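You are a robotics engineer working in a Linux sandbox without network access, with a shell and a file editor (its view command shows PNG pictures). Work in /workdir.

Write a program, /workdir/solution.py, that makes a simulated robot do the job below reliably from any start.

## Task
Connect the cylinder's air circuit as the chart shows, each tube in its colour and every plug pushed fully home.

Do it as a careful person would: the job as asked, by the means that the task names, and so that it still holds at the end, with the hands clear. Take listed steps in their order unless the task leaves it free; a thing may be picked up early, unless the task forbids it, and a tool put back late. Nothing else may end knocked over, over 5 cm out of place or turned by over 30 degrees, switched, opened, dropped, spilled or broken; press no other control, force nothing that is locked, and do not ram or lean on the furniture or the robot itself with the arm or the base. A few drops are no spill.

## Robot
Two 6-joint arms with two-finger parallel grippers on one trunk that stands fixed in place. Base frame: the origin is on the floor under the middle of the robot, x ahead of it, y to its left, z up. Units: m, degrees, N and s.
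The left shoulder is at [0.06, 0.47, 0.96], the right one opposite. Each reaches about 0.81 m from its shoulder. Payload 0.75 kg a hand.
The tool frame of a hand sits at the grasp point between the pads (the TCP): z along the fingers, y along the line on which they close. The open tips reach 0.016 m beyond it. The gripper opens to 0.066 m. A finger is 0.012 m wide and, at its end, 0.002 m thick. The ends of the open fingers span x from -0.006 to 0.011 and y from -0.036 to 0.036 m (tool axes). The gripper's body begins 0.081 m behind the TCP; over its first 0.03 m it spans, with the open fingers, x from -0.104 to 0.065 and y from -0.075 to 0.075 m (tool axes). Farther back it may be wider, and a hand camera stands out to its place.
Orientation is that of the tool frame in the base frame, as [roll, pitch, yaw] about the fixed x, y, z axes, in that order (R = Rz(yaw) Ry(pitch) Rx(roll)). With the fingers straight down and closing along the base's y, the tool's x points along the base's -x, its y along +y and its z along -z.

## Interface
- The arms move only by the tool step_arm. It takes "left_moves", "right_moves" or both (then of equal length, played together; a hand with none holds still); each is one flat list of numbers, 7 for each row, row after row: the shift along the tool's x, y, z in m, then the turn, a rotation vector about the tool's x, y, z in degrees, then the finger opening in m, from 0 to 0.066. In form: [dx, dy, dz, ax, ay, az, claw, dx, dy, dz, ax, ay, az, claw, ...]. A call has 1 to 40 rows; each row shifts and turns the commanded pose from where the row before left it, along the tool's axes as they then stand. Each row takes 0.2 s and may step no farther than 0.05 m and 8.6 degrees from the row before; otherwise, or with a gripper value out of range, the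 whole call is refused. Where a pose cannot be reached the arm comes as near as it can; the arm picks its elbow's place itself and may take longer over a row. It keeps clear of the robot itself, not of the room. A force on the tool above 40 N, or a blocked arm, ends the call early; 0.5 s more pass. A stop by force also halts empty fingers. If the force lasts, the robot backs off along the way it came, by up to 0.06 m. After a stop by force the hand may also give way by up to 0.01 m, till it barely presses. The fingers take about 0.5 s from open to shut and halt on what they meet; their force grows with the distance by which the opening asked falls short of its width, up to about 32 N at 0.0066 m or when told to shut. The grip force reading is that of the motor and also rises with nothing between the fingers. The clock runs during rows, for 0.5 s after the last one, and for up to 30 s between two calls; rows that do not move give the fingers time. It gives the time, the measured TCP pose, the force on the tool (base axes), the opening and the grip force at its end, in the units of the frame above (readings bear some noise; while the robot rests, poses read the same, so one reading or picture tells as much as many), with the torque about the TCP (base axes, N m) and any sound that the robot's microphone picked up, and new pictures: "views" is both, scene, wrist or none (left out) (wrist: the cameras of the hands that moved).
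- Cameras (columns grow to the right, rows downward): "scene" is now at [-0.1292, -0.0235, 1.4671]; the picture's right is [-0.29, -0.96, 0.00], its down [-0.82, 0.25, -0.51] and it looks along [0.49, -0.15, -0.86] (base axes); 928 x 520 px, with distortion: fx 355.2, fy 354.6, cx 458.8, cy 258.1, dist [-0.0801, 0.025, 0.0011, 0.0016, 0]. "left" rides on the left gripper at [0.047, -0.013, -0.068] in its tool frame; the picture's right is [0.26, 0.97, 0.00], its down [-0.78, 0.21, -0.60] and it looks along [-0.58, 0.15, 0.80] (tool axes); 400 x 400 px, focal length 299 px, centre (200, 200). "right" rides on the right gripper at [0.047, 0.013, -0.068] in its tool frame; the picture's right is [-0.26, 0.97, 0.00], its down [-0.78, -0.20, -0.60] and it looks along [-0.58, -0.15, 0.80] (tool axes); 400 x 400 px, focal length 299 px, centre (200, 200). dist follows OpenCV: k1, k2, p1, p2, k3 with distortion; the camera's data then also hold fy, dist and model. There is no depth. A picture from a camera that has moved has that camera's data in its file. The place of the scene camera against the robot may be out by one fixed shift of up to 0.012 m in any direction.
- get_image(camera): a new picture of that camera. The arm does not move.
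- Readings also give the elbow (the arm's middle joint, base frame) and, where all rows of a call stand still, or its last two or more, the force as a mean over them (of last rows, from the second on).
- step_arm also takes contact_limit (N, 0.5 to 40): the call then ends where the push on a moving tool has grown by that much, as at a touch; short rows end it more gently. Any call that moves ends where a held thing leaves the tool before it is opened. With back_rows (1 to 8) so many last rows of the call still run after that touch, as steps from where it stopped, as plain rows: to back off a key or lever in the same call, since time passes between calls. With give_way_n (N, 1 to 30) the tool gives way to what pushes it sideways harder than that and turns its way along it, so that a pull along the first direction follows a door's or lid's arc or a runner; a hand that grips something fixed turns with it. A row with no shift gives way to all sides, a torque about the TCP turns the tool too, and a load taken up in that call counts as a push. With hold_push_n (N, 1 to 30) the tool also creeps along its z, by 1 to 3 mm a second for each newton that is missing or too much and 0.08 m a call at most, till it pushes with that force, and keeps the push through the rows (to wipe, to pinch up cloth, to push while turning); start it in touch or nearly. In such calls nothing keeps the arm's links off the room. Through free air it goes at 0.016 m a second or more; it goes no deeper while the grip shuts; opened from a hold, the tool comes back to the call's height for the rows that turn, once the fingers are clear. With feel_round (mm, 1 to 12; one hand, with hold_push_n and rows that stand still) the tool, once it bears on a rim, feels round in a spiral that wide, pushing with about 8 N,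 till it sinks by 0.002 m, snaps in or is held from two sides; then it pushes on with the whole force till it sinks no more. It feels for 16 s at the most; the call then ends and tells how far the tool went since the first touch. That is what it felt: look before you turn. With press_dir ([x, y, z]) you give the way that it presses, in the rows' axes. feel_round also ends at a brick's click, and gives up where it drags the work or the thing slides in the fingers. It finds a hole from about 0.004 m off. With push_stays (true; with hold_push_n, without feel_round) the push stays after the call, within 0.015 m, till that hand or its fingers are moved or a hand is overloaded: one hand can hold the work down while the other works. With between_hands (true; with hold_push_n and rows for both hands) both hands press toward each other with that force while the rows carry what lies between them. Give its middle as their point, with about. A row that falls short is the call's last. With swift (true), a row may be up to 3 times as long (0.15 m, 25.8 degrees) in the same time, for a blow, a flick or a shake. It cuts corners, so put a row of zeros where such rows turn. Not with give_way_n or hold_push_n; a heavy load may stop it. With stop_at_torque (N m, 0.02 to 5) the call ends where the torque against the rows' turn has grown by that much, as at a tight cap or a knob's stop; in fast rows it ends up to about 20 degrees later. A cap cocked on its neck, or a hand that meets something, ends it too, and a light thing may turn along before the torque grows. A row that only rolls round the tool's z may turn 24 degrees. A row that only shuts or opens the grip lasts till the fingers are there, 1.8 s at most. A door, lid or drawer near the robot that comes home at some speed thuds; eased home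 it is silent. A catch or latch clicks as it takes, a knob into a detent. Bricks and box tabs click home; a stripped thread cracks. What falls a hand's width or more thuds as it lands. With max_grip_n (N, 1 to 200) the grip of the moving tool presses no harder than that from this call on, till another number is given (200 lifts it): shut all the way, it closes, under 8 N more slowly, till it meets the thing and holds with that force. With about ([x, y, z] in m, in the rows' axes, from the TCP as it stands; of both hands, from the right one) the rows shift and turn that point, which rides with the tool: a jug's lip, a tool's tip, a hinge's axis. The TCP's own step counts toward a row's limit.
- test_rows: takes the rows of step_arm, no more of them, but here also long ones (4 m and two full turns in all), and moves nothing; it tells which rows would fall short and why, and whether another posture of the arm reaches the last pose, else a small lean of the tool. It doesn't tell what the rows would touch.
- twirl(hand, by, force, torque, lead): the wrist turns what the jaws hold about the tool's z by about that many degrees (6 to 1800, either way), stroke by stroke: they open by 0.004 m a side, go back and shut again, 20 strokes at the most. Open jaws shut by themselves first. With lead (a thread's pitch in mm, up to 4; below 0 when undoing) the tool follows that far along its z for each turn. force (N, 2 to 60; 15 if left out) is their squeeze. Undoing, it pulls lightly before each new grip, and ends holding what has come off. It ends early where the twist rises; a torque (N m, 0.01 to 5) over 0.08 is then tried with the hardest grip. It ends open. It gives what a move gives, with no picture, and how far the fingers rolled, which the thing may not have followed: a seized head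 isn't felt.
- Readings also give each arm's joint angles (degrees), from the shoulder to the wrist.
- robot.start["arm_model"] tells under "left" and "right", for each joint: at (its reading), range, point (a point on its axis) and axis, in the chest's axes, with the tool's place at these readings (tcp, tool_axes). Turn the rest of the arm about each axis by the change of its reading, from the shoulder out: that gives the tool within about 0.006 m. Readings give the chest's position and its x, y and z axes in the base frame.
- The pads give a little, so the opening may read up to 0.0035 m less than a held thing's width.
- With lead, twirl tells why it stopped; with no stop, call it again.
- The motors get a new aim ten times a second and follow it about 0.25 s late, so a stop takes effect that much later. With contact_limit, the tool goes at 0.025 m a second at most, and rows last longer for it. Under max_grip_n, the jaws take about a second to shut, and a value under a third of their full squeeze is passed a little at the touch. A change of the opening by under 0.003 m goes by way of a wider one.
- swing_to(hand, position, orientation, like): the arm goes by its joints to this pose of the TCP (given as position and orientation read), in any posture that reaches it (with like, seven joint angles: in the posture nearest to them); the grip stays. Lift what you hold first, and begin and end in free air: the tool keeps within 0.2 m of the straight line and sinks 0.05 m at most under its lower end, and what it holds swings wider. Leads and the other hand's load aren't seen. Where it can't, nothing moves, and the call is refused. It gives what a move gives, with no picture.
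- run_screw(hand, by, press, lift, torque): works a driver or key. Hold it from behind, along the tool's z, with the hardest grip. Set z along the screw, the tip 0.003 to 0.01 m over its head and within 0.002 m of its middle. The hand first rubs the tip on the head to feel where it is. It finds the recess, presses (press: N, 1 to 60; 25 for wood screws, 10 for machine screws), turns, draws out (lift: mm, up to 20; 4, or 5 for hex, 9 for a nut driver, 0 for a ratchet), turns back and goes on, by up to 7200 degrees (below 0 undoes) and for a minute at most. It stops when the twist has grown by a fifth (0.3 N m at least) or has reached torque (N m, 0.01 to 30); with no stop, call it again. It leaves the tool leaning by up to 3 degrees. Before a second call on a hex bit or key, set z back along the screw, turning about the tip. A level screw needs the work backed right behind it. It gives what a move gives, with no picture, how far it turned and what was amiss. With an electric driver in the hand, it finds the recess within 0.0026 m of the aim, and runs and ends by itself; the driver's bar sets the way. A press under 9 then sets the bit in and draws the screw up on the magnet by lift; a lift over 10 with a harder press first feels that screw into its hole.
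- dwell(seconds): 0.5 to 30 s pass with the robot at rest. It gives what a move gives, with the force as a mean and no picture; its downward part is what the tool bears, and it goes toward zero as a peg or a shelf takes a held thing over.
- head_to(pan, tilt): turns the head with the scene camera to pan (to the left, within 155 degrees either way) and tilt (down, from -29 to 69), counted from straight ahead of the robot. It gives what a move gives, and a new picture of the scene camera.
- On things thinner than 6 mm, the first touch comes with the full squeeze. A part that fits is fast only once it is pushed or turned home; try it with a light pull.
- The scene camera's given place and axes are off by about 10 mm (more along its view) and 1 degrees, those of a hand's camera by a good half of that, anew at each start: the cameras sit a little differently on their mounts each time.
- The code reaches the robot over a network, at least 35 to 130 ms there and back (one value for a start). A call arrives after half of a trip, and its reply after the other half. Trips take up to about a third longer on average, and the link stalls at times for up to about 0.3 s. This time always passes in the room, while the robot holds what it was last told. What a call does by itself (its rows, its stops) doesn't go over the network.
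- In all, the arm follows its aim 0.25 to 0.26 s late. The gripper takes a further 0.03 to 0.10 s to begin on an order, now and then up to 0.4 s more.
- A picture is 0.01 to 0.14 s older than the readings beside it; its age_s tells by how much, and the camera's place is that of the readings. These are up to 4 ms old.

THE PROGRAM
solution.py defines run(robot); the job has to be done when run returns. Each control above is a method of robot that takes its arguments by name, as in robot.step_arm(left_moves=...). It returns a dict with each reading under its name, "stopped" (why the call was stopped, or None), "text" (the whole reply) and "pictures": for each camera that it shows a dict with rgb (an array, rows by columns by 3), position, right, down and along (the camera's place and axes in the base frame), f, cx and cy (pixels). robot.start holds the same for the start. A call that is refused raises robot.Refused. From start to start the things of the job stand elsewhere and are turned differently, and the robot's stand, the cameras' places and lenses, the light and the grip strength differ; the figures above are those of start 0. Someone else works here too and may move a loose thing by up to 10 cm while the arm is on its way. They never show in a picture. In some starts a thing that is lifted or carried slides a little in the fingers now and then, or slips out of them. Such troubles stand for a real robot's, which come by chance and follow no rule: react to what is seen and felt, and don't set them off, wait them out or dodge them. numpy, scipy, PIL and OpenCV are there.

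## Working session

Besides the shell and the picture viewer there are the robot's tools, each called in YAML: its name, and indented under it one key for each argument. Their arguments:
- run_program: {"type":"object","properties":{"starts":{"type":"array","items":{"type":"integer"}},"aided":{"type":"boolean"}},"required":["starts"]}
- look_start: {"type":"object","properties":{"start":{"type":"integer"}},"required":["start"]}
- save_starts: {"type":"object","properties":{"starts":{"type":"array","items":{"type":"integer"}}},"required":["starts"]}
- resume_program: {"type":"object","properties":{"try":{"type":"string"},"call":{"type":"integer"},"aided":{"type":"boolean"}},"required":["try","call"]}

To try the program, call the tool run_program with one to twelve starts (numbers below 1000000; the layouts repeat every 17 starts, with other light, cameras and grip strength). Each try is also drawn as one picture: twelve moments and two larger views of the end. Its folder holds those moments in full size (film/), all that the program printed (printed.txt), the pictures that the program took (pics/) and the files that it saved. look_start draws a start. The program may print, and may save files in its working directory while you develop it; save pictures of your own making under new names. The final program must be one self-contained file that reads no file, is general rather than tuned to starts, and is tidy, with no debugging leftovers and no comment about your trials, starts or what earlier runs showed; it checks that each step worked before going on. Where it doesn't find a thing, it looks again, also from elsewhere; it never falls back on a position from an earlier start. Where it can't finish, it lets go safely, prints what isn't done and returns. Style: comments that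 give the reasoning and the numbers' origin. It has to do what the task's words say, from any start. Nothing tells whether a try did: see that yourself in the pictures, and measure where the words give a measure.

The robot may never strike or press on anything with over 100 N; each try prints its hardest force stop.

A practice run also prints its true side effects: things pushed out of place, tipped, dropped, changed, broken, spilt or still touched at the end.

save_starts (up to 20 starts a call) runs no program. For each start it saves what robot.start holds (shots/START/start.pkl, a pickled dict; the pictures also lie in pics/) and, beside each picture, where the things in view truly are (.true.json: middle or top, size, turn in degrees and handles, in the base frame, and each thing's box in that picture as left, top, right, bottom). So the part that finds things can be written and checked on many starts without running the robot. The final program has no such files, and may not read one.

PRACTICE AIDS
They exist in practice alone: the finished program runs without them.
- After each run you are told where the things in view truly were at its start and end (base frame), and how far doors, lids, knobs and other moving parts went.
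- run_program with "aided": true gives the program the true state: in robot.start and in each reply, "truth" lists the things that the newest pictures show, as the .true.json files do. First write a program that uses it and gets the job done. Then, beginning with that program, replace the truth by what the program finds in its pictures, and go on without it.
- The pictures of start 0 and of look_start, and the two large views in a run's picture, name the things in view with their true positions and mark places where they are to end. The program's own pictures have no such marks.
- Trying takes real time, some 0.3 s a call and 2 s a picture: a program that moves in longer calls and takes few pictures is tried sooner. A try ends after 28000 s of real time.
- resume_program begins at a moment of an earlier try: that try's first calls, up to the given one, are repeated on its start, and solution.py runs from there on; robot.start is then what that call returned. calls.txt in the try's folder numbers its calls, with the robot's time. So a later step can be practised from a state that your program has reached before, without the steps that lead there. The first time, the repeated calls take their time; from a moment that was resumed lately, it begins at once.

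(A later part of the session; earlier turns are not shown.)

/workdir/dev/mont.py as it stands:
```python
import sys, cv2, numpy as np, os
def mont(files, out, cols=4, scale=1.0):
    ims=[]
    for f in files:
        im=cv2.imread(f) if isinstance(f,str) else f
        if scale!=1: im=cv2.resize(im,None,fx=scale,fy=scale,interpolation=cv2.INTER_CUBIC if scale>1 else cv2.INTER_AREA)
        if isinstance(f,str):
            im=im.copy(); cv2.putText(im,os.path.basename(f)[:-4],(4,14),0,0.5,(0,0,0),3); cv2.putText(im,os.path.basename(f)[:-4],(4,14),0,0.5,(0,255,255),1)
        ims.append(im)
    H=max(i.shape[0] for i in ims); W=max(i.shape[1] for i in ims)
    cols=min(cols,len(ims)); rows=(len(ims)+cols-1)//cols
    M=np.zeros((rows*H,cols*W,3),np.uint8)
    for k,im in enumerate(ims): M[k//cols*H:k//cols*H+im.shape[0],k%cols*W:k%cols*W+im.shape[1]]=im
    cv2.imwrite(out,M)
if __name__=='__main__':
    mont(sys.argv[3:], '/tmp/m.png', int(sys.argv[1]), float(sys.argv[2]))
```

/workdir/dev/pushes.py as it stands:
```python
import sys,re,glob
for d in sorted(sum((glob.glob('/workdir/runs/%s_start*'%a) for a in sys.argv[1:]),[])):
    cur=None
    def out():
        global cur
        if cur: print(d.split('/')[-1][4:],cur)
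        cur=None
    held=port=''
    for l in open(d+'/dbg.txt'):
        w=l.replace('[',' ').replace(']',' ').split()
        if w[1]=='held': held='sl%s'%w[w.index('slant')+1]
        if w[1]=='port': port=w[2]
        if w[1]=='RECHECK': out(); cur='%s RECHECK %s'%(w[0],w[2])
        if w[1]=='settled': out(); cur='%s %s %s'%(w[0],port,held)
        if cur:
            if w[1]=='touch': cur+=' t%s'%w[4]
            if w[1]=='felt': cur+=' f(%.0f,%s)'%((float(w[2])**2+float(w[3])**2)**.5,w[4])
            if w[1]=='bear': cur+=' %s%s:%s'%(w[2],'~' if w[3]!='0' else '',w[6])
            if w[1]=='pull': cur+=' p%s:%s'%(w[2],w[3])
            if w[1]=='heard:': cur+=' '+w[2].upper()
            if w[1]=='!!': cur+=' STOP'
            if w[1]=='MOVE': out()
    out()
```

```bash
cd /workdir/runs; grep -H '!!' 023*/dbg.txt | cut -c1-330; echo; grep -c MOVE 023*/dbg.txt; echo; grep -E 'MOVE|RECHECK|heard|missed|grasp|!!' 023_start111/dbg.txt | cut -c1-200 | tail -22
```

```text
023_start106/dbg.txt:230 !! step_arm t 414.6 stopped: stopped in row 1 (right hand): the force on the tool passed its limit at 46 N (the readings are from after the stop); the commanded pose is now the measured one [([0.3269, -0.1095, 0.7701], [-2.1, -6.6, 7.4], [60.0, 30.4, 0.0, 110.5, -33.7, 27.2, 72.2])]
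023_start107/dbg.txt:103 !! step_arm t 185.1 stopped: stopped in row 1 (right hand): the held thing left the tool; the commanded pose is now the measured one [([0.4088, -0.2739, 0.7846], [-2.2, -2.0, 2.6], [35.5, 21.4, 0.0, 135.4, -134.8, 17.8, -27.3])]
023_start109/dbg.txt:162 !! step_arm t 300.7 stopped: stopped in row 15 (left hand): the force on the tool passed its limit at 40 N (the readings are from after the stop); the commanded pose is now the measured one [([0.5379, 0.011, 0.8024], [-2.4, 1.6, 4.2], [43.9, 49.8, 0.0, 78.6, 2.0, -1.6, -0.5])]
023_start15/dbg.txt:395 !! step_arm t 784.9 stopped: stopped in row 1 (right hand): the force on the tool passed its limit at 44 N (the readings are from after the stop); the commanded pose is now the measured one [([0.4424, -0.2383, 0.763], [6.3, 2.7, 2.4], [14.2, 43.2, 0.0, 95.4, 48.9, 60.2, 48.9])]
023_start16/dbg.txt:911 !! step_arm t 1821.5 stopped: stopped in row 5 (left hand): the force on the tool passed its limit at 40 N (the readings are from after the stop); the commanded pose is now the measured one [([0.3281, 0.3927, 0.7501], [0.2, 1.8, 4.8], [-8.0, 27.5, 0.0, 135.3, 57.4, 42.5, 27.9])]
023_start3/dbg.txt:322 !! step_arm t 613.7 stopped: stopped in row 2 (left hand): the force on the tool passed its limit at 51 N (the readings are from after the stop); the commanded pose is now the measured one [([0.4153, 0.3778, 0.7517], [-2.1, 0.2, 5.1], [22.2, 24.5, 0.0, 136.6, -119.3, 16.3, -34.3])]
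023_start3/dbg.txt:323 !! step_arm t 614.7 stopped: stopped in row 1 (left hand): the force on the tool passed its limit at 50 N (the readings are from after the stop); the commanded pose is now the measured one [([0.4177, 0.3751, 0.7514], [-0.1, -1.2, 5.4], [23.7, 25.3, 0.0, 136.4, -119.4, 19.0, -31.9])]
023_start3/dbg.txt:324 !! step_arm t 615.7 stopped: stopped in row 1 (left hand): the force on the tool passed its limit at 50 N (the readings are from after the stop); the commanded pose is now the measured one [([0.4203, 0.3727, 0.7508], [-3.7, -0.7, 7.2], [24.4, 26.0, 0.0, 136.1, -120.6, 20.5, -27.5])]
023_start3/dbg.txt:325 !! step_arm t 617.1 stopped: stopped in row 1 (left hand): the force on the tool passed its limit at 47 N (the readings are from after the stop); the commanded pose is now the measured one [([0.4204, 0.3729, 0.7503], [-4.8, 0.5, 6.7], [25.0, 26.4, 0.0, 136.4, -121.4, 22.0, -23.4])]
023_start3/dbg.txt:326 !! step_arm t 618.6 stopped: stopped in row 1 (left hand): the force on the tool passed its limit at 68 N (the readings are from after the stop); the commanded pose is now the measured one [([0.4214, 0.373, 0.7498], [-4.3, -0.1, 6.3], [26.1, 27.3, 0.0, 136.5, -121.5, 25.1, -18.8])]
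023_start3/dbg.txt:327 !! step_arm t 619.7 stopped: stopped in row 1 (left hand): the force on the tool passed its limit at 66 N (the readings are from after the stop); the commanded pose is now the measured one [([0.4253, 0.3703, 0.7494], [-1.6, -1.5, 6.6], [27.5, 28.7, 0.0, 136.3, -123.1, 28.8, -13.8])]
023_start3/dbg.txt:328 !! step_arm t 620.9 stopped: stopped in row 1 (left hand): the force on the tool passed its limit at 59 N (the readings are from after the stop); the commanded pose is now the measured one [([0.4263, 0.3711, 0.7495], [-11.3, 0.9, 12.9], [27.9, 29.2, 0.0, 136.5, -124.1, 30.6, -9.1])]

023_start103/dbg.txt:10
023_start104/dbg.txt:11
023_start106/dbg.txt:12
023_start107/dbg.txt:11
023_start108/dbg.txt:11
023_start109/dbg.txt:10
023_start110/dbg.txt:24
023_start111/dbg.txt:24
023_start112/dbg.txt:13
023_start15/dbg.txt:33
023_start16/dbg.txt:49
023_start3/dbg.txt:13

283    heard: snap
290 MOVE blue plug in left A 9.1 ('left', 55, 0, 0, False) [133.2 158.9 -28.7] None
296 MOVE blue plug in left A 19.3 ('left', 55, 10, 0, False) [127.5 153.3 -28.7] None
302 MOVE blue lay down left A 38.5 ('left', 75, 0, 0, False) [127.5 153.3 -28.7] None
308 MOVE blue plug in left A 39.1 ('left', 55, 0, 0, False) [133.2 158.9 -28.7] None
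314 MOVE blue plug in left A 49.4 ('left', 55, 0, 0, False) [133.2 158.9 -28.7] None
320 MOVE blue lay down left A 68.7 ('left', 75, 0, 0, False) [127.5 153.3 -28.7] None
326 MOVE blue plug in left A 16.8 ('left', 64, -28, 0, False) [150.8 183.7 -28.7] None
332 MOVE blue lay down left A 79.3 ('left', 75, 0, 0, False) [133.2 158.9 -28.7] None
338 MOVE blue plug in left A 79.8 ('left', 55, 0, 0, False) [133.2 158.9 -28.7] None
344 MOVE blue plug in left A 22.1 ('left', 64, -10, 0, False) [148.  182.  -28.7] None
350 MOVE blue lay down left A 99.5 ('left', 75, 0, 0, False) [133.2 158.9 -28.7] None
356 MOVE blue lay down left A 40.2 ('left', 90, 0, -8, False) [148.7 182.6 -28.7] None
362 MOVE blue lay down left A 50.0 ('left', 90, 0, -8, False) [150.8 183.7 -28.7] None
368 MOVE blue plug in left A 69.8 ('left', 55, 0, 0, False) [137.5 160.7 -28.7] None
374 MOVE blue plug in left A 98.8 ('left', 55, 10, 0, False) [127.5 153.3 -28.7] None
380 MOVE blue plug in right M1 0.0 ('right', 55, 0, 0, False) [ 134.2 -214.8  -44.7] (array([  80. , -355.3]), -70)
382   grasp ('right', 55, 0, 0, False)
412    heard: snap
419 MOVE blue plug in right B 0.0 ('right', 55, 0, 0, False) [  71.7 -367.8  -44.7] None
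421   grasp ('right', 55, 0, 0, False)
448    heard: snap
```

```bash
cd /workdir/runs/023_start111; awk '$1>=250 && $1<=298' dbg.txt | grep -vE 'held|bear|chart' | cut -c1-220; ls d28* d29*
```

```text
256 scene blue 0.0 (-135,290) -90; 0.0 (-86,286) -100; 0.0 (134,-214) 90; 0.0 (187,-214) 90; 4.8 (-116,471) 59; 4.9 (-135,448) 90;
256 MOVE blue plug in left P1 0.0 ('left', 55, 0, 0, False) [-86.6 286.4 -44.7] (array([-56. , 435.3]), 110)
258   near 1.21 0.48 [ 1.6 -3.   2.3] yaw -100->-93 pitch 3
258   grasp ('left', 55, 0, 0, False)
260   near 1.25 0.47 [2.8 1.2 1.4] yaw -93->-92 pitch 6
264   down [ 0.3 -0.5  0.4] [-2.5  1.1  2.8]
270    left hand out of reach, approached as far as the arm can: row 20 (row 20: the arm can't take that pose from this posture; short by 0.015 m and 1.0 degrees)
273   port P1 0.55 [-0.5  2.2  0.8] tip [-10.6  31.6  16.9] tilt [-0.2  0.4]
275   port P1 0.61 [ 0.1 -0.8  0.4] tip [-3.1 21.1 17.1] tilt [ 0.2 -0.7]
277   port P1 0.63 [-0.8 -0.7 -0.7] tip [0.1 3.2 7.1] tilt [-2.1  2.4]
279   settled [ 0.3 -0.4  3.3]
280   touch [ 0.7 -0.  -2.9] [-6.2  6.7  6.6]
283    heard: snap
290 scene blue 0.0 (-77,234) 180; 9.1 (133,158) -109; 5.3 (25,235) 0;
290 MOVE blue plug in left A 9.1 ('left', 55, 0, 0, False) [133.2 158.9 -28.7] None
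296 scene blue 0.0 (-77,234) 180; 18.6 (127,153) -120; 4.7 (25,235) 0; 5.7 (-2,229) -160;
296 MOVE blue plug in left A 19.3 ('left', 55, 10, 0, False) [127.5 153.3 -28.7] None
d290_scene_blue.jpg
d292_notfound.jpg
d296_scene_blue.jpg
d298_notfound.jpgls: cannot access 'd28*': No such file or directory
```

```bash
cd /workdir/runs/023_start111; python3 -c "
import cv2
a=cv2.imread('d290_scene_blue.jpg'); cv2.imwrite('/tmp/m.png',cv2.resize(a[130:430,200:700],None,fx=2,fy=2,interpolation=cv2.INTER_CUBIC))"
```

```text
(no output)
```

View /tmp/m.png

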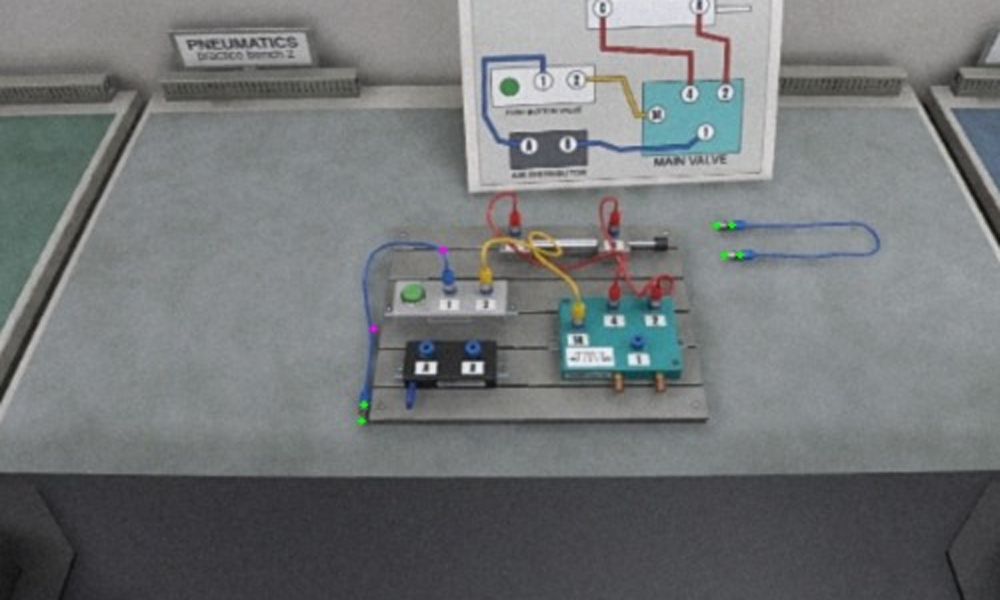

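```bash
cd /workdir/runs; grep -E 'MOVE|RECHECK|heard|missed|!!' 023_start15/dbg.txt | cut -c1-130 | head -42; echo; python3 ../dev/pushes.py 023 | grep -E 'start(15|16|110)' | cut -c1-150
```

```text
 34 MOVE red hand over right R 5.0 ('left', 65, 0, 0, False) [  8.7 319.8 -44.7] (array([ 140., -361.]), -90)
 64    heard: thud
 70 MOVE red hand over right M2 5.0 ('left', 65, 0, 0, False) [-23.6 287.5 -44.7] (array([ 181. , -356.5]), -60)
128    heard: snap
135 MOVE red plug in right R 9.8 ('right', 64, 0, 0, False) [ 157.  -285.5  -44.7] None
165 MOVE red plug in right R 0.0 ('right', 55, 0, 0, False) [ 158.  -316.2  -44.7] None
194    heard: snap
201 MOVE red plug in left C 1.2 ('left', 55, 0, 0, False) [109.7 318.4 -44.7] (array([ 34. , 360.3]), 110)
230    heard: snap
237 MOVE red plug in left M4 0.0 ('left', 55, 0, 0, False) [107.5 372.6 -44.7] None
318 MOVE red plug in right M4 10.9 ('right', 55, -10, 0, False) [  57.7 -122.8  -28.7] None
324 MOVE red plug in right M4 13.1 ('right', 64, 10, 0, False) [  72.9 -134.9  -28.7] None
330 MOVE red lay down right M4 19.5 ('right', 90, 0, 0, False) [ 90.6 -88.9 -28.7] None
336 MOVE red lay down right M4 22.9 ('right', 75, 0, -8, True) [114.9  56.1 -12.7] None
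342 MOVE red plug in right M4 18.0 ('right', 64, 10, 0, False) [  73.5 -135.   -28.7] None
348 MOVE red plug in right M4 21.0 ('right', 55, -10, 0, False) [  57.7 -122.8  -28.7] None
354 MOVE red lay down right M4 29.7 ('right', 90, 0, 0, False) [ 90.6 -88.9 -28.7] None
360 MOVE red plug in right M4 30.8 ('right', 52, 0, 0, False) [  56.4 -119.3  -28.7] None
366 MOVE red lay down right M4 22.8 ('right', 75, 0, -8, True) [115.   54.1 -12.7] None
372 MOVE red lay down right M4 33.0 ('right', 75, 0, -8, True) [115.   51.7 -12.7] None
378 MOVE red plug in right M4 9.7 ('right', 64, 10, 8, False) [  99.1 -135.8  -28.7] None
384 MOVE red plug in right M4 28.0 ('right', 64, 10, 0, False) [  78.4 -137.5  -28.7] None
395 !! step_arm t 784.9 stopped: stopped in row 1 (right hand): the force on the tool passed its limit at 44 N (the readings are f
395   missed, gap 0.0195
401 MOVE red lay down right M4 43.6 ('right', 90, -10, 0, False) [  70.4 -134.5  -28.7] None
407 MOVE red plug in right M4 10.8 ('right', 55, 10, 0, False) [  84.5 -114.8  -28.7] None
413 MOVE yellow plug in right M14 0.3 ('right', 55, 0, 0, False) [ -54.3 -214.9  -44.7] (array([  -0., -310.]), -90)
438    heard: snap
445 MOVE yellow plug in right P2 0.0 ('right', 55, 0, 0, False) [  12.8 -329.1  -44.7] None
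493 MOVE yellow lay down right P2 15.9 ('right', 90, 0, 0, False) [ 76.1  51.7 -28.7] None
504   missed, gap 0.0
510 MOVE yellow plug in left P2 14.0 ('left', 64, -10, 8, False) [ 41.6  31.9 -28.7] None
516 MOVE yellow plug in right P2 13.1 ('right', 64, 0, 8, False) [ 41.6  29.9 -28.7] None
522 MOVE yellow lay down right P2 16.1 ('right', 90, 0, 0, False) [ 74.3  55.  -28.7] None
542 MOVE yellow plug in right P2 0.6 ('right', 58, 0, 0, False) [ -20.9 -217.6  -44.7] None
573    heard: snap
580 MOVE blue plug in left P1 0.0 ('left', 55, 0, 0, False) [-98.6 297.3 -44.7] (array([ -3.8, 449.3]), 100)
604    heard: snap
611 MOVE blue plug in left A 0.0 ('left', 55, 0, 0, False) [ 47.1 452.6 -44.7] None
632    heard: snap
639 MOVE blue plug in right M1 3.4 ('right', 55, 0, 0, False) [ 200.4 -204.   -44.7] (array([  80. , -355.3]), -70)
647 MOVE blue plug in right B 6.6 ('right', 55, 0, 0, False) [ 200.4 -204.   -44.7] (array([ -35., -196.]), -90)

start110 85 R sl58 t-2.3 f(4,-9.2) 9:-0.1 12:-2.2 SNAP 12~:-7.
start110 119 M2 sl70 t-6.1 9:-14. 12:-15.4 12~:-15.4 15~:-15.4 18~:-15.6 21~:-16.3 24~:-17.5 p3:8.5 p6:15.3
start110 141 M2 sl70 t1.3 f(2,-8.6) 9:0. 12:0. 12~:-0.5 15~:-2.3 18~:-2.9 21~:-3.2 24~:-3.4 p3:1.6 p6:2.5 p9:4.6 p12:23.4
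start110 205 M2 sl61 t-0.8 f(12,-19.9) 9:-0.2 12:-0.5 12~:-0.7 15~:-1. 18~:-1.3 21~:-1.4 24~:-2.1 p3:5.4 p6:15.1
start110 255 M2 sl59 t0.1 f(9,-12.5) 9:-0.2 12:-0.3 12~:-0.5 15~:-0.7 18~:-1.8 21~:-2.1 24~:-2.2 p3:8.1 p6:17.2
start110 275 M2 sl72 t-3. f(0,-11.4) 9:-0.1 12:-0.1 12~:-0.5 15~:-0.7 18~:-0.8 21~:-1. 24~:-1.2 p3:1.2 p6:2.7 p9:14.0
start110 368 M2 sl60 t-2.4 f(10,-21.5) 9:-0.1 12:-0.1 12~:-0.7 15~:-1.3 18~:-2.3 21~:-3.7 24~:-4.9 p3:9.2 p6:16.2
start110 436 M2 sl59 t-4.2 9:-13.9 12:-14.1 12~:-14.3 15~:-14.5 18~:-15.2 21~:-15.8 24~:-16.8 p3:5.5 p6:9.2 p9:23.1
start110 456 M2 sl68 t2.6 f(8,-9.1) 9:-0.2 12:-0.3 12~:-0.3 15~:-0.6 18~:-0.7 21~:-1. 24~:-1.6 p3:5.6 p6:12.9
start110 494 M2 sl62 t-3.9 f(3,-11.6) 9:-0.1 12:-0.1 12~:-1.5 15~:-1.9 18~:-2.2 21~:-2.7 24~:-4.5 p3:1.0 p6:1.8 p9:2.2 p12:5.3
start110 510 RECHECK M2
start110 550 M2 sl70 t-2.9 SNAP f(2,-12.9)
start110 669 C sl64 t-2.6 f(3,-6.2) 9:0. 12:-0.8 12~:-5.3 SNAP 15~:-7.
start110 698 M4 sl58 t-4.3 9:-4. 12:-5.2 SNAP 12~:-9.6
start110 729 M14 sl55 t-4.3 9:-5.2 12:-6.2 SNAP 12~:-10.2
start110 759 P2 sl62 t-2.8 f(3,-9.2) 9:-1.1 12:-2.5 SNAP 12~:-6.7
start110 793 P1 sl60 t-1. f(5,-6.6) 9:-0.3 12:-1.3 12~:-3.3 SNAP 15~:-6.1
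start110 825 A sl65 t-1.3 f(5,-8.5) 9:-0.1 12:-1.3 12~:-4.9 SNAP 15~:-6.5
start110 863 M1 sl59 t-0.3 f(10,-12.9) 9:0. 12:-0.2 12~:-0.3 15~:-0.6 18~:-0.7 21~:-0.9 24~:-2. p3:7.9 p6:13.4
start110 886 M1 sl65 t0.7 f(9,-12.7) 9:-0.1 12:-0.2 12~:-0.7 15~:-0.6 18~:-0.8 21~:-0.9 24~:-1.3 p3:6.6 p6:15.9
start110 907 M1 sl70 t-2. f(1,-10.9) 9:-0.5 SNAP 12:-2.5
start110 937 B sl55 t-3.4 f(2,-11.) SNAP 9:-4.3
start15 123 M2 sl63 t-0.7 f(3,-8.2) 9:-0.8 12:-1.7 SNAP 12~:-5.6
start15 190 R sl54 t-2. f(6,-11.4) 9:-0.9 SNAP 12:-4.7
start15 226 C sl55 t2.3 f(7,-3.6) 9:-1.4 SNAP 12:-4.7
start15 260 M4 sl58 t-1.1 f(5,-14.7) 9:-4.7 12:-5. 12~:-6.1 15~:-6.2 18~:-6.5 21~:-6.6 24~:-7.1 p3:19.4
start15 283 M4 sl53 t-0.3 f(2,-9.9) 9:-1.3 12:-1.6 12~:-3.1 15~:-3.7 18~:-4. 21~:-4.3 24~:-4.9 p3:18.6
start15 307 M4 sl85 t-3.4 f(17,-11.) p3:8.7 p6:31.0
start15 434 M14 sl54 t-4.3 9:-3.8 12:-4.9 SNAP 12~:-9.1
start15 471 P2 sl59 t0.8 f(8,-7.1) 9:-0.2 12:-0.6 12~:-1.3 15~:-1.8 18~:-3.8 21~:-5.3 24~:-6.8 p3:11.8 p6:28.2
start15 568 P2 sl56 t-1.6 f(1,-7.8) 9:-0.6 12:-2.4 SNAP 12~:-6.7
start15 599 P1 sl56 t-2. f(1,-7.6) 9:-0.4 12:-1.7 SNAP 12~:-7.1
start15 627 A sl54 t-2.7 f(1,-12.9) 9:-0.2 12:-0.4 SNAP 12~:-2.7
start15 683 M1 sl54 t-2.8 f(5,-13.7) 9:-0.1 SNAP 12:-2.1
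start15 712 B sl52 t-3.4 f(1,-10.1) 9:-0.6 SNAP 12:-4.8
start16 162 M2 sl63 t-2.3 f(5,-12.) 9:-0.3 SNAP 12:-2.4
start16 194 R sl52 t-1.8 f(3,-9.1) 9:-0.2 SNAP 12:-4.
start16 651 M14 sl54 t-0.7 f(1,-7.1) 9:-0.6 12:-1.5 SNAP 12~:-6.6
start16 684 P2 sl72 t1.8 f(2,1.2) p3:6.2 p6:31.3
start16 697 P2 sl69 t-1.6 f(0,-8.2) 9:-0.2 12:-0.2 SNAP 12~:-4.6
start16 1424 M1 sl56 t-0.2 f(11,-13.5) 9:-0.2 12:-0.2 12~:-1.2 15~:-1.7 18~:-3.2 21~:-3.8 24~:-4.8 p3:10.8 p6:27.0
start16 1447 M1 sl63 t-0.1 f(2,-8.3) 9:0.1 SNAP 12:-3.3
start16 1478 B sl55 t-1.9 f(1,-10.4) 9:-0.2 SNAP 12:-3.8
```

```bash
cd /workdir/runs; grep -E 'MOVE|RECHECK|heard|missed|!!' 023_start16/dbg.txt | cut -c1-130 | head -70
```

```text
 34 MOVE red plug in left R 3.5 ('left', 55, 0, 0, False) [ 63.4 332.8 -44.7] (array([ -97.5, -250.3]), -140)
 64 MOVE red plug in left R 3.5 ('left', 55, 0, 0, False) [-41.9 298.5 -44.7] (array([ -97.5, -250.3]), -140)
 93 MOVE red hand over right R 5.0 ('left', 65, 0, 0, False) [-13.8 394.  -44.7] (array([  34. , -342.3]), -110)
111    heard: thud, thud
117 MOVE red hand over right M2 5.4 ('left', 65, 0, 0, False) [109.2 341.6 -44.7] (array([ 181. , -356.5]), -60)
166    heard: snap
173 MOVE red plug in right R 0.0 ('right', 55, 0, 0, False) [ 189.9 -307.4  -44.7] None
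198    heard: snap
205 MOVE red lay down left C 13.3 ('left', 105, -10, 8, False) [-131.9   80.8  -44.7] (array([ 86.2, 374.3]), 100)
214   missed, gap 0.0
220 MOVE red plug in left M4 18.2 ('left', 64, -20, -8, False) [-139.3   38.9  -44.7] (array([ 26., 268.]), 90)
226 MOVE red lay down left C 13.3 ('left', 105, -10, 8, False) [-131.8   78.6  -44.7] (array([ 86.2, 374.3]), 100)
246 MOVE red plug in left C 1.0 ('left', 55, 0, 0, False) [-53.5 298.8 -44.7] (array([ 86.2, 374.3]), 100)
278 MOVE red plug in left C 1.0 ('left', 55, 0, 0, False) [-39.2 298.9 -44.7] (array([ 86.2, 374.3]), 100)
310 MOVE red plug in left C 3.1 ('left', 55, 0, 0, False) [-42.5 331.5 -44.7] (array([ 86.2, 374.3]), 100)
343 MOVE red plug in left C 1.1 ('left', 55, 0, 0, False) [-61.1 348.3 -44.7] (array([ 86.2, 374.3]), 100)
374 MOVE red plug in left C 3.6 ('left', 55, 0, 0, False) [-127.7  323.8  -44.7] (array([ 86.2, 374.3]), 100)
380 MOVE red plug in left C 3.8 ('left', 55, -20, 0, False) [ -0.8 395.  -44.7] (array([ 86.2, 374.3]), 100)
413 MOVE red plug in left C 1.0 ('left', 55, 0, 0, False) [ 42.6 386.  -44.7] (array([ 86.2, 374.3]), 100)
425    heard: thud
444 MOVE red plug in left C 1.0 ('left', 55, 0, 0, False) [-73.9 412.3 -44.7] (array([ 86.2, 374.3]), 100)
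477 MOVE red plug in left C 1.0 ('left', 55, 0, 0, False) [-12.9 306.8 -44.7] (array([ 86.2, 374.3]), 100)
506 MOVE red plug in left C 1.0 ('left', 55, 0, 0, False) [ -8.  378.  -44.7] (array([ 86.2, 374.3]), 100)
538 MOVE red plug in left M4 9.6 ('left', 55, 0, 0, False) [-44.7 288.4 -44.7] (array([ 26., 268.]), 90)
568 MOVE red plug in left C 1.0 ('left', 55, 0, 0, False) [-20.5 375.9 -44.7] (array([ 86.2, 374.3]), 100)
598 MOVE red plug in left M4 9.6 ('left', 55, 0, 0, False) [ -4.8 373.8 -44.7] (array([ 26., 268.]), 90)
627 MOVE yellow plug in right M14 0.2 ('right', 55, 0, 0, False) [ -23.5 -193.7  -44.7] (array([ -53.8, -305.3]), -100)
656    heard: snap
663 MOVE yellow plug in right P2 1.8 ('right', 64, 0, 0, False) [ 102.6 -287.1  -44.7] None
702    heard: snap
709 MOVE blue plug in left P1 0.0 ('left', 55, 0, 0, False) [-81.8 278.2 -44.7] (array([ -3.8, 449.3]), 100)
743 MOVE blue plug in left P1 0.0 ('left', 55, 0, 0, False) [ 22.2 326.5 -44.7] (array([ -3.8, 449.3]), 100)
774 MOVE blue plug in left P1 0.0 ('left', 55, 0, 0, False) [  1.5 379.1 -44.7] (array([ -3.8, 449.3]), 100)
803 MOVE blue plug in left P1 0.0 ('left', 55, 0, 0, False) [ 62.3 379.7 -44.7] (array([ -3.8, 449.3]), 100)
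833 MOVE blue plug in left P1 0.0 ('left', 55, 0, 0, False) [-47.5 297.  -44.7] (array([ -3.8, 449.3]), 100)
842   missed, gap 0.0017
848 MOVE blue hand over left P1 5.0 ('right', 65, 0, 0, False) [ 124.  -187.7  -44.7] (array([ -3.8, 449.3]), 100)
908 MOVE blue plug in left P1 0.0 ('left', 55, 0, 0, False) [-67.9 295.3 -44.7] (array([ -3.8, 449.3]), 100)
911 !! step_arm t 1821.5 stopped: stopped in row 5 (left hand): the force on the tool passed its limit at 40 N (the readings are f
915 MOVE blue plug in left P1 0.0 ('left', 55, 0, 0, False) [ 33.  385.7 -44.7] (array([ -3.8, 449.3]), 100)
946 MOVE blue plug in left P1 0.0 ('left', 55, 0, 0, False) [ 37.9 321.  -44.7] (array([ -3.8, 449.3]), 100)
978 MOVE blue plug in left P1 0.0 ('left', 55, 0, 0, False) [-36.2 288.5 -44.7] (array([ -3.8, 449.3]), 100)
1011 MOVE blue lay down left P1 9.0 ('left', 90, 0, 0, False) [ 49.4 311.9 -44.7] (array([ -3.8, 449.3]), 100)
1033 MOVE blue plug in left P1 0.0 ('left', 55, 0, 0, False) [ 52.4 369.  -44.7] (array([ -3.8, 449.3]), 100)
1064 MOVE blue lay down left P1 9.0 ('left', 90, 0, 0, False) [ 15.3 285.3 -44.7] (array([ -3.8, 449.3]), 100)
1084 MOVE blue plug in left P1 0.6 ('left', 58, 0, 0, False) [ 49.7 389.6 -44.7] (array([ -3.8, 449.3]), 100)
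1114 MOVE blue plug in left P1 0.0 ('left', 55, 0, 0, False) [-64.6 265.2 -44.7] (array([ -3.8, 449.3]), 100)
1143 MOVE blue lay down left P1 9.0 ('left', 90, 0, 0, False) [ 16.4 379.6 -44.7] (array([ -3.8, 449.3]), 100)
1164 MOVE blue plug in left B 0.0 ('left', 55, 0, 0, False) [-15.5 248.  -44.7] (array([-35., 424.]), 90)
1196 MOVE blue plug in left B 0.0 ('left', 55, 0, 0, False) [-16.1 412.3 -44.7] (array([-35., 424.]), 90)
1230 MOVE blue plug in left B 0.0 ('left', 55, 0, 0, False) [-15.  289.6 -44.7] (array([-35., 424.]), 90)
1260 MOVE blue plug in left B 0.0 ('left', 55, 0, 0, False) [-82.1 404.5 -44.7] (array([-35., 424.]), 90)
1294 MOVE blue plug in left B 0.0 ('left', 55, 0, 0, False) [-50.2 300.8 -44.7] (array([-35., 424.]), 90)
1325 MOVE blue hand over right M1 5.0 ('left', 65, 0, 0, False) [-34.3 316.6 -44.7] (array([  80. , -355.3]), -70)
1339    heard: thud, thud
1347 MOVE blue plug in left B 0.0 ('left', 55, 0, 0, False) [ 74.3 398.1 -44.7] (array([-35., 424.]), 90)
1378 MOVE blue hand over right M1 5.0 ('left', 65, 0, 0, False) [-83.1 377.4 -44.7] (array([  80. , -355.3]), -70)
1394    heard: thud, thud
1400 MOVE blue plug in right M1 6.6 ('right', 61, 28, 0, False) [-141.1    6.4  -44.7] (array([  80. , -355.3]), -70)
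1451    heard: snap
1458 MOVE blue plug in right B 0.0 ('right', 55, 0, 0, False) [  28.3 -229.1  -44.7] None
1482    heard: snap
```

```bash
cd /workdir/runs; awk '$1<=64' 023_start16/dbg.txt | grep -vE 'chart' | cut -c1-170;  awk '$1>=709 && $1<=742' 023_start16/dbg.txt | grep -vE 'chart' | cut -c1-170; ls 023_start16/d7[0-4]*
```

```text
  7   shift [-0.4 -6.2  1.1] [-0.3 -6.   0.8]
  9   shift [-0.5 -6.  -0. ] [-0.3 -6.   0.8]
 12   shift [-0.5 -6.  -0.2] [-0.5 -6.  -0. ]
 14   shift [-0.4 -6.2  1.5] [-0.3 -6.   0.8]
 16   shift [-0.4 -6.1  1. ] [-0.4 -6.1  1. ]
 16 survey left shift [-0.4 -6.1  1. ] [-4.1 -3.5  1.2] [ 2.6 -2.2 -3.4] 7
 21   shift [-3.5  1.2  8.7] [-3.5  1.3  8.2]
 23   shift [-3.4  1.3  8.3] [-3.4  1.3  8.3]
 26   shift [-3.5  1.5  7.6] [-3.5  1.3  8.2]
 28   shift [-3.4  1.3  8.4] [-3.4  1.3  8.3]
 30   shift [-0.2  2.4 -2.2] [-3.4  1.3  8.3]
 30 survey right shift [-3.4  1.3  8.3] [-0.9 -2.8 -1.5] [-0.9  1.2 -0.9] 7
 33 bench [0.382 0.071 0.791] scene error [-2.5 -3.1 -0. ] [array([-1.6, -0.4,  1.2]), array([ 1.6,  0.4, -1.5])]
 34 scene red 0.0 (63,332) -90; 0.0 (10,331) -90; 0.0 (160,330) -100; 0.0 (109,339) -100; 4.3 (4,511) -170; 4.7 (9,469) 80;
 34 MOVE red plug in left R 3.5 ('left', 55, 0, 0, False) [ 63.4 332.8 -44.7] (array([ -97.5, -250.3]), -140)
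 36   shift [-0.4 -6.   0.8] [-0.4 -6.   0.8]
 36   near 1.29 0.48 [-13.4   6.7  -7.2] yaw -90->-92 pitch -1
 36   grasp ('left', 55, 0, 0, False)
 38   shift [-0.5 -6.1  1.5] [-0.4 -6.1  1. ]
 38   near 1.31 0.47 [-1.4 -4.2  0.8] yaw -92->-91 pitch -1
 41   down [-2.6 -1.2 -0.5] [-4.1 -0.5  4.3]
 44   held 0.61 gap 0.0116 ahead 2.8 deep 7.5 y 0.2 slant 55 side -0
 49   held 0.51 gap 0.0116 ahead 2.9 deep 7.5 y 0.1 slant 54 side -1
 49   port R 0.13 [-4.6 -9.7 -1.7] tip [-12.4  43.   19.5] tilt [-0.4 -0.8]
 51   held 0.53 gap 0.0116 ahead 2.9 deep 7.5 y 0.2 slant 54 side -1
 51   port R 0.12 [-6.7 -1.4 -0.4] tip [-30.9  15.6  17.1] tilt [-0.6 -0.5]
 53   held 0.52 gap 0.0116 ahead 2.9 deep 7.3 y 0.2 slant 54 side -1
 53   port R 0.11 [-12.    1.4   5.6] tip [ 1.6 37.2 11.3] tilt [-0.4 -0.7]
 55   held 0.49 gap 0.0116 ahead 2.9 deep 7.5 y 0.2 slant 55 side -0
 55   port R 0.10 [-9.1 -2.4  3.8] tip [-15.5  28.3  14. ] tilt [-0.5 -0.1]
 64 scene red 0.0 (-41,298) -160; 0.0 (48,331) -19; 0.0 (109,341) -100; 0.0 (160,330) -100; 0.0 (-10,339) -30; 0.5 (-46,360) 150;
 64 MOVE red plug in left R 3.5 ('left', 55, 0, 0, False) [-41.9 298.5 -44.7] (array([ -97.5, -250.3]), -140)
709 scene blue 0.0 (-81,278) -90; 0.0 (113,387) -19; 0.0 (124,-187) 80; 0.0 (174,-192) 80; 2.3 (-85,459) -149; 3.4 (-78,322) 80;
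709 MOVE blue plug in left P1 0.0 ('left', 55, 0, 0, False) [-81.8 278.2 -44.7] (array([ -3.8, 449.3]), 100)
711   near 0.82 0.36 [-11.9   7.8  -1.6] yaw -90->-92 pitch 2
711   grasp ('left', 55, 0, 0, False)
713   near 0.81 0.39 [-3.4 -4.8 -1.9] yaw -92->-93 pitch -0
720   down [ 0.7  0.1 -0.4] [-1.4  0.1  1.3]
723   held 0.50 gap 0.0116 ahead 4.9 deep 6.3 y 0.1 slant 58 side -1
728   held 0.35 gap 0.0116 ahead 5.1 deep 6.8 y 0.0 slant 60 side -1
728   port P1 0.10 [ -6.2 -10.4  -1.1] tip [-12.   45.8  15.9] tilt [-2.1  1.1]
730   held 0.39 gap 0.0116 ahead 4.8 deep 6.4 y 0.1 slant 57 side -0
730   port P1 0.12 [-16.3  -2.3   1.3] tip [-16.4  13.3  17.8] tilt [ 2.1 -2.9]
732   held 0.36 gap 0.0116 ahead 4.8 deep 6.2 y 0.1 slant 57 side -0
732   port P1 0.10 [-9.9 -4.2  1.6] tip [-0.6 45.  14.5] tilt [-0.5 -0.3]
734   held 0.36 gap 0.0116 ahead 4.8 deep 6.6 y 0.1 slant 57 side -0
734   port P1 0.12 [ -3.8 -11.9  -2. ] tip [-19.9  36.7  20. ] tilt [-0.3 -0.4]
023_start16/d709_scene_blue.jpg
023_start16/d711_near.jpg
023_start16/d713_near.jpg
023_start16/d728_portP1.jpg
023_start16/d730_portP1.jpg
023_start16/d732_portP1.jpg
023_start16/d734_portP1.jpg
023_start16/d743_scene_blue.jpg
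023_start16/d745_near.jpg
023_start16/d747_near.jpg
```

```bash
cd /workdir/runs/023_start16; python3 ../../dev/mont.py 3 1 d016_survey.jpg d030_survey.jpg d049_portR.jpg d728_portP1.jpg d730_portP1.jpg d734_portP1.jpg
```

```text
(no output)
```

View /tmp/m.png

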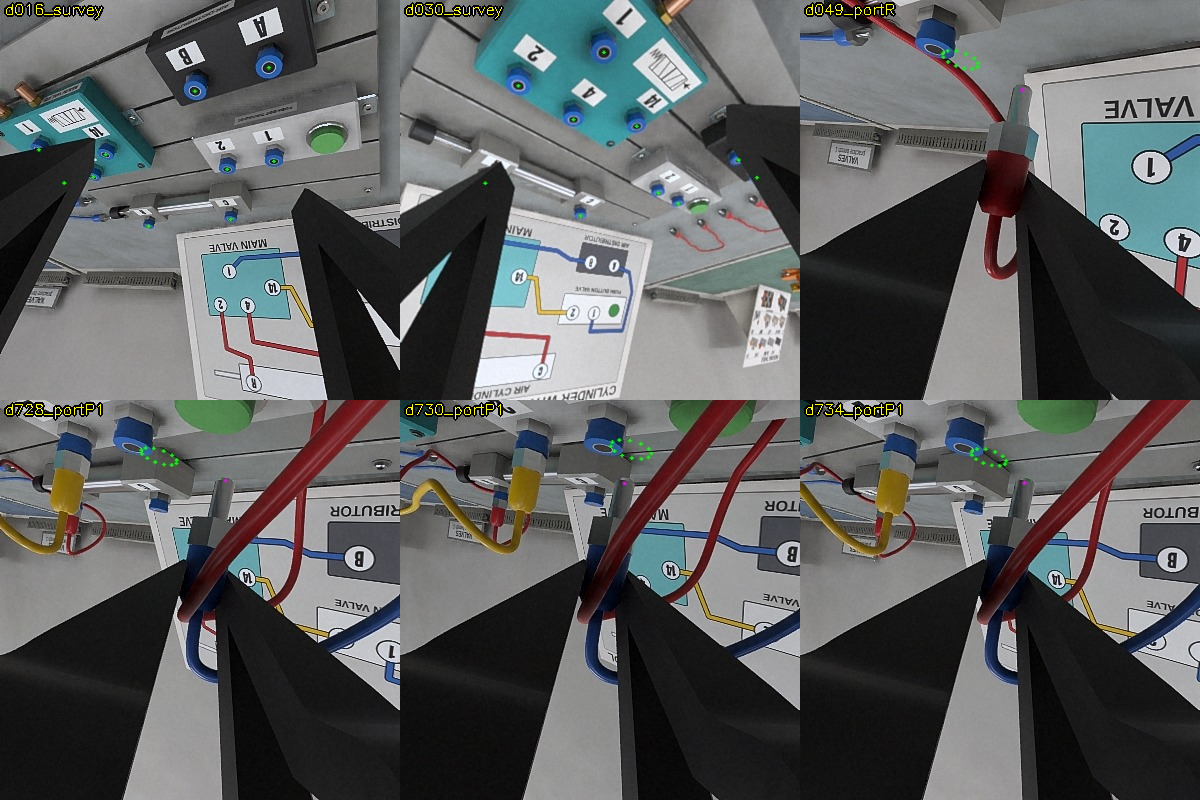

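```bash
cd /workdir/runs; grep -E 'survey' 023_start110/dbg.txt; awk '($1>=100 && $1<=142) || ($1>=195 && $1<=207)' 023_start110/dbg.txt | grep -vE 'chart|bear|shift' | cut -c1-150; ls 023_start110/d1[0-4]*port*; cat ../dev/lib.py
```

```text
 16 survey left shift [-4.7 -1.2  5.9] [  1.5 -12.4   0.4] [ 1.8 -2.1 -2.5] 7
 30 survey right shift [3.7 0.1 0.2] [ 2.7 -4.5  1.1] [-0.2  0.1 -0.8] 7
101   near 1.34 0.48 [-1.   1.7  6. ] yaw -174->-176 pitch 12
103   down [-0.2 -0.2  0.1] [-1.9 -1.1  3.1]
106   held 0.49 gap 0.0113 ahead 3.2 deep 7.4 y 0.2 slant 68 side 1
108   held 0.46 gap 0.0113 ahead 3.1 deep 7.1 y -0.0 slant 67 side 0
108   port M2 0.66 [-1.  -0.8 -0.6] tip [-11.2 -30.4  23.9] tilt [-9.6 -9.6]
110   held 0.49 gap 0.0113 ahead 2.9 deep 6.3 y -0.3 slant 65 side 1
110   port M2 0.21 [-10.1  -6.1   0.7] tip [  8.6 -12.9   7.5] tilt [-0.  1.]
112   held 0.51 gap 0.0113 ahead 3.5 deep 4.8 y -0.3 slant 70 side 1
112   port M2 0.23 [-18.8  -7.9   5.2] tip [-16.8  -6.4  12. ] tilt [-4.7 -2.6]
114   held 0.51 gap 0.0113 ahead 3.2 deep 6.2 y 0.0 slant 68 side 1
114   port M2 0.34 [-12.6 -14.    9.6] tip [  4.1 -27.8   8.8] tilt [-11.1  -9.8]
116   held 0.50 gap 0.0113 ahead 3.1 deep 5.6 y -0.3 slant 67 side 1
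116   port M2 0.24 [ 0.1 -0.8 -2.4] tip [  5.5 -23.1  12.4] tilt [0.5 0.4]
118   held 0.49 gap 0.0113 ahead 3.5 deep 5.0 y -0.2 slant 70 side 1
118   port M2 0.09 [ 1.6 -3.2 -2.5] tip [-2.9  0.6  7.2] tilt [-3.3 -2.4]
119   settled [0.6 0.5 4.9]
120   touch [-0.5  0.4 -6.1] [-1.5 -1.8  2.1]
128   pull 3 8.5 [ 0.5 -0.2 -1.5]
129   pull 6 15.3 [ 0.6  0.3 -3.3]
132   held 0.47 gap 0.0113 ahead 0.2 deep 4.4 y -0.9 slant 65 side -0
132   port M2 0.52 [12.8 16.7 -7. ] tip [-33.4 -36.1  29.6] tilt [-4.5 -4.6]
134   held 0.49 gap 0.0113 ahead 0.8 deep 5.8 y -0.4 slant 70 side 0
134   port M2 0.47 [ 3.3  3.5 -2.4] tip [-18.6 -19.2  15.8] tilt [-3.3 -3. ]
136   held 0.52 gap 0.0113 ahead 1.1 deep 6.8 y -0.2 slant 70 side 0
136   port M2 0.35 [ 0.6 -0.5  0.4] tip [-0.7  0.7  4.1] tilt [-0.9 -0.7]
141   settled [ 0.4 -0.4  2.9]
142   touch [0.1 0.4 1.3] [-1.6 -1.9  2.4]
195   held 0.47 gap 0.0113 ahead 1.9 deep 3.5 y -0.2 slant 61 side 1
195   port M2 0.17 [-24.7 -15.2  11.3] tip [-8.9  5.9  9.8] tilt [-0.6  1. ]
197   held 0.40 gap 0.0113 ahead 2.2 deep 1.1 y -0.7 slant 64 side 2
197   port M2 0.32 [-13.5 -15.   10.4] tip [  5.2 -25.3   5.9] tilt [-10.   -6.9]
199   held 0.46 gap 0.0113 ahead 1.8 deep 4.2 y -0.1 slant 61 side 1
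199   port M2 0.29 [ 3.   1.5 -3.3] tip [  2.2 -27.5  12.4] tilt [3.1 1.4]
201   held 0.49 gap 0.0113 ahead 1.9 deep 3.3 y -0.2 slant 61 side 1
201   port M2 0.15 [ 1.5 -3.6 -2.4] tip [-1.5  0.8  6. ] tilt [-0.2 -0.6]
205   settled [-0.3  0.3  3.7]
206   touch [ 1.2  0.9 -0.8] [-1.6 -1.5  2.4]
207   felt [ -2.7  11.7 -19.9] [-5.4 -2.5  7.8] 
023_start110/d108_portM2.jpg
023_start110/d110_portM2.jpg
023_start110/d112_portM2.jpg
023_start110/d114_portM2.jpg
023_start110/d116_portM2.jpg
023_start110/d118_portM2.jpg
023_start110/d132_portM2.jpg
023_start110/d134_portM2.jpg
023_start110/d136_portM2.jpg
import glob,os,json,pickle,sys
import numpy as np, cv2
def load_parts(ns):
    for f in sorted(glob.glob('/workdir/dev/parts/*.py')): exec(compile(open(f).read(),f,'exec'),ns)
def pic(f):
    d=json.load(open(f[:-4]+'.json')); d['rgb']=cv2.imread(f)[...,::-1].copy()
    for k in ('position','right','down','along','dist'):
        if k in d: d[k]=np.array(d[k])
    return d
M14S=[(.481,-.074),(.478,-.057),(.442,-.009),(.425,.069),(.469,.039),(.39,-.018),(.388,-.09),(.378,-.085),(.37,-.005),(.37,-.084),(.46,-.005),(.424,.052),(.378,-.067),(.487,-.106),(.436,-.082),(.363,-.129),(.382,.077)]
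def pics(run):
    P=pickle.load(open('/workdir/runs/%s/pics.pkl'%run,'rb'))
    for p in P: p['pic']['rgb']=cv2.imdecode(p['pic'].pop('png'),1); p['run']=run
    return P
def bgr(p): return np.ascontiguousarray(p['rgb'][...,::-1])
def label(im,t):
    im=im.copy(); cv2.putText(im,t,(4,14),0,0.5,(0,0,0),3); cv2.putText(im,t,(4,14),0,0.5,(0,255,255),1); return im
from mont import mont
def calls(run,a,b,h):
    for n,name,kw,r in pickle.load(open('/workdir/runs/%s/log.pkl'%run,'rb')):
        if a<=n<=b: print(n,name,len(kw.get(h+'_moves',[]))//7,r.get('t'),r.get(h+'_position'),r.get(h+'_force'),r.get(h+'_finger_gap'),r.get(h+'_grip_force'),r.get(h+'_joint angles'),r.get('stopped'))

def dots(im,view,pts,col,s=1,r=1):
    for u in view.project(np.asarray(pts).reshape(-1,3)):
        if np.all(np.abs(u)<5000): cv2.circle(im,tuple(np.round(((u+0.5)*s-0.5)*8).astype(int)),int(r*8),col,-1,cv2.LINE_AA,3)
def mm(v): return (np.asarray(v)*1000).round(1)

def hand_shots(run,side):
    """(call, picture file, last reading) for each get_image of that hand"""
    L=pickle.load(open('/workdir/runs/%s/log.pkl'%run,'rb'))
    fs=sorted(glob.glob('/workdir/runs/%s/pics/*_%s.png'%(run,side)),key=lambda f:int(os.path.basename(f).split('_')[0]))[1:]
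    out=[]; last=None
    for n,name,kw,r in L:
        if side+'_position' in r: last=r
        if name=='get_image' and kw['camera']==side: out.append((n,fs[len(out)],last))
    return out
```

```bash
cd /workdir/runs/023_start110; python3 ../../dev/mont.py 3 1 d108_portM2.jpg d110_portM2.jpg d112_portM2.jpg d114_portM2.jpg d116_portM2.jpg d118_portM2.jpg d132_portM2.jpg d134_portM2.jpg d136_portM2.jpg
```

```text
(no output)
```

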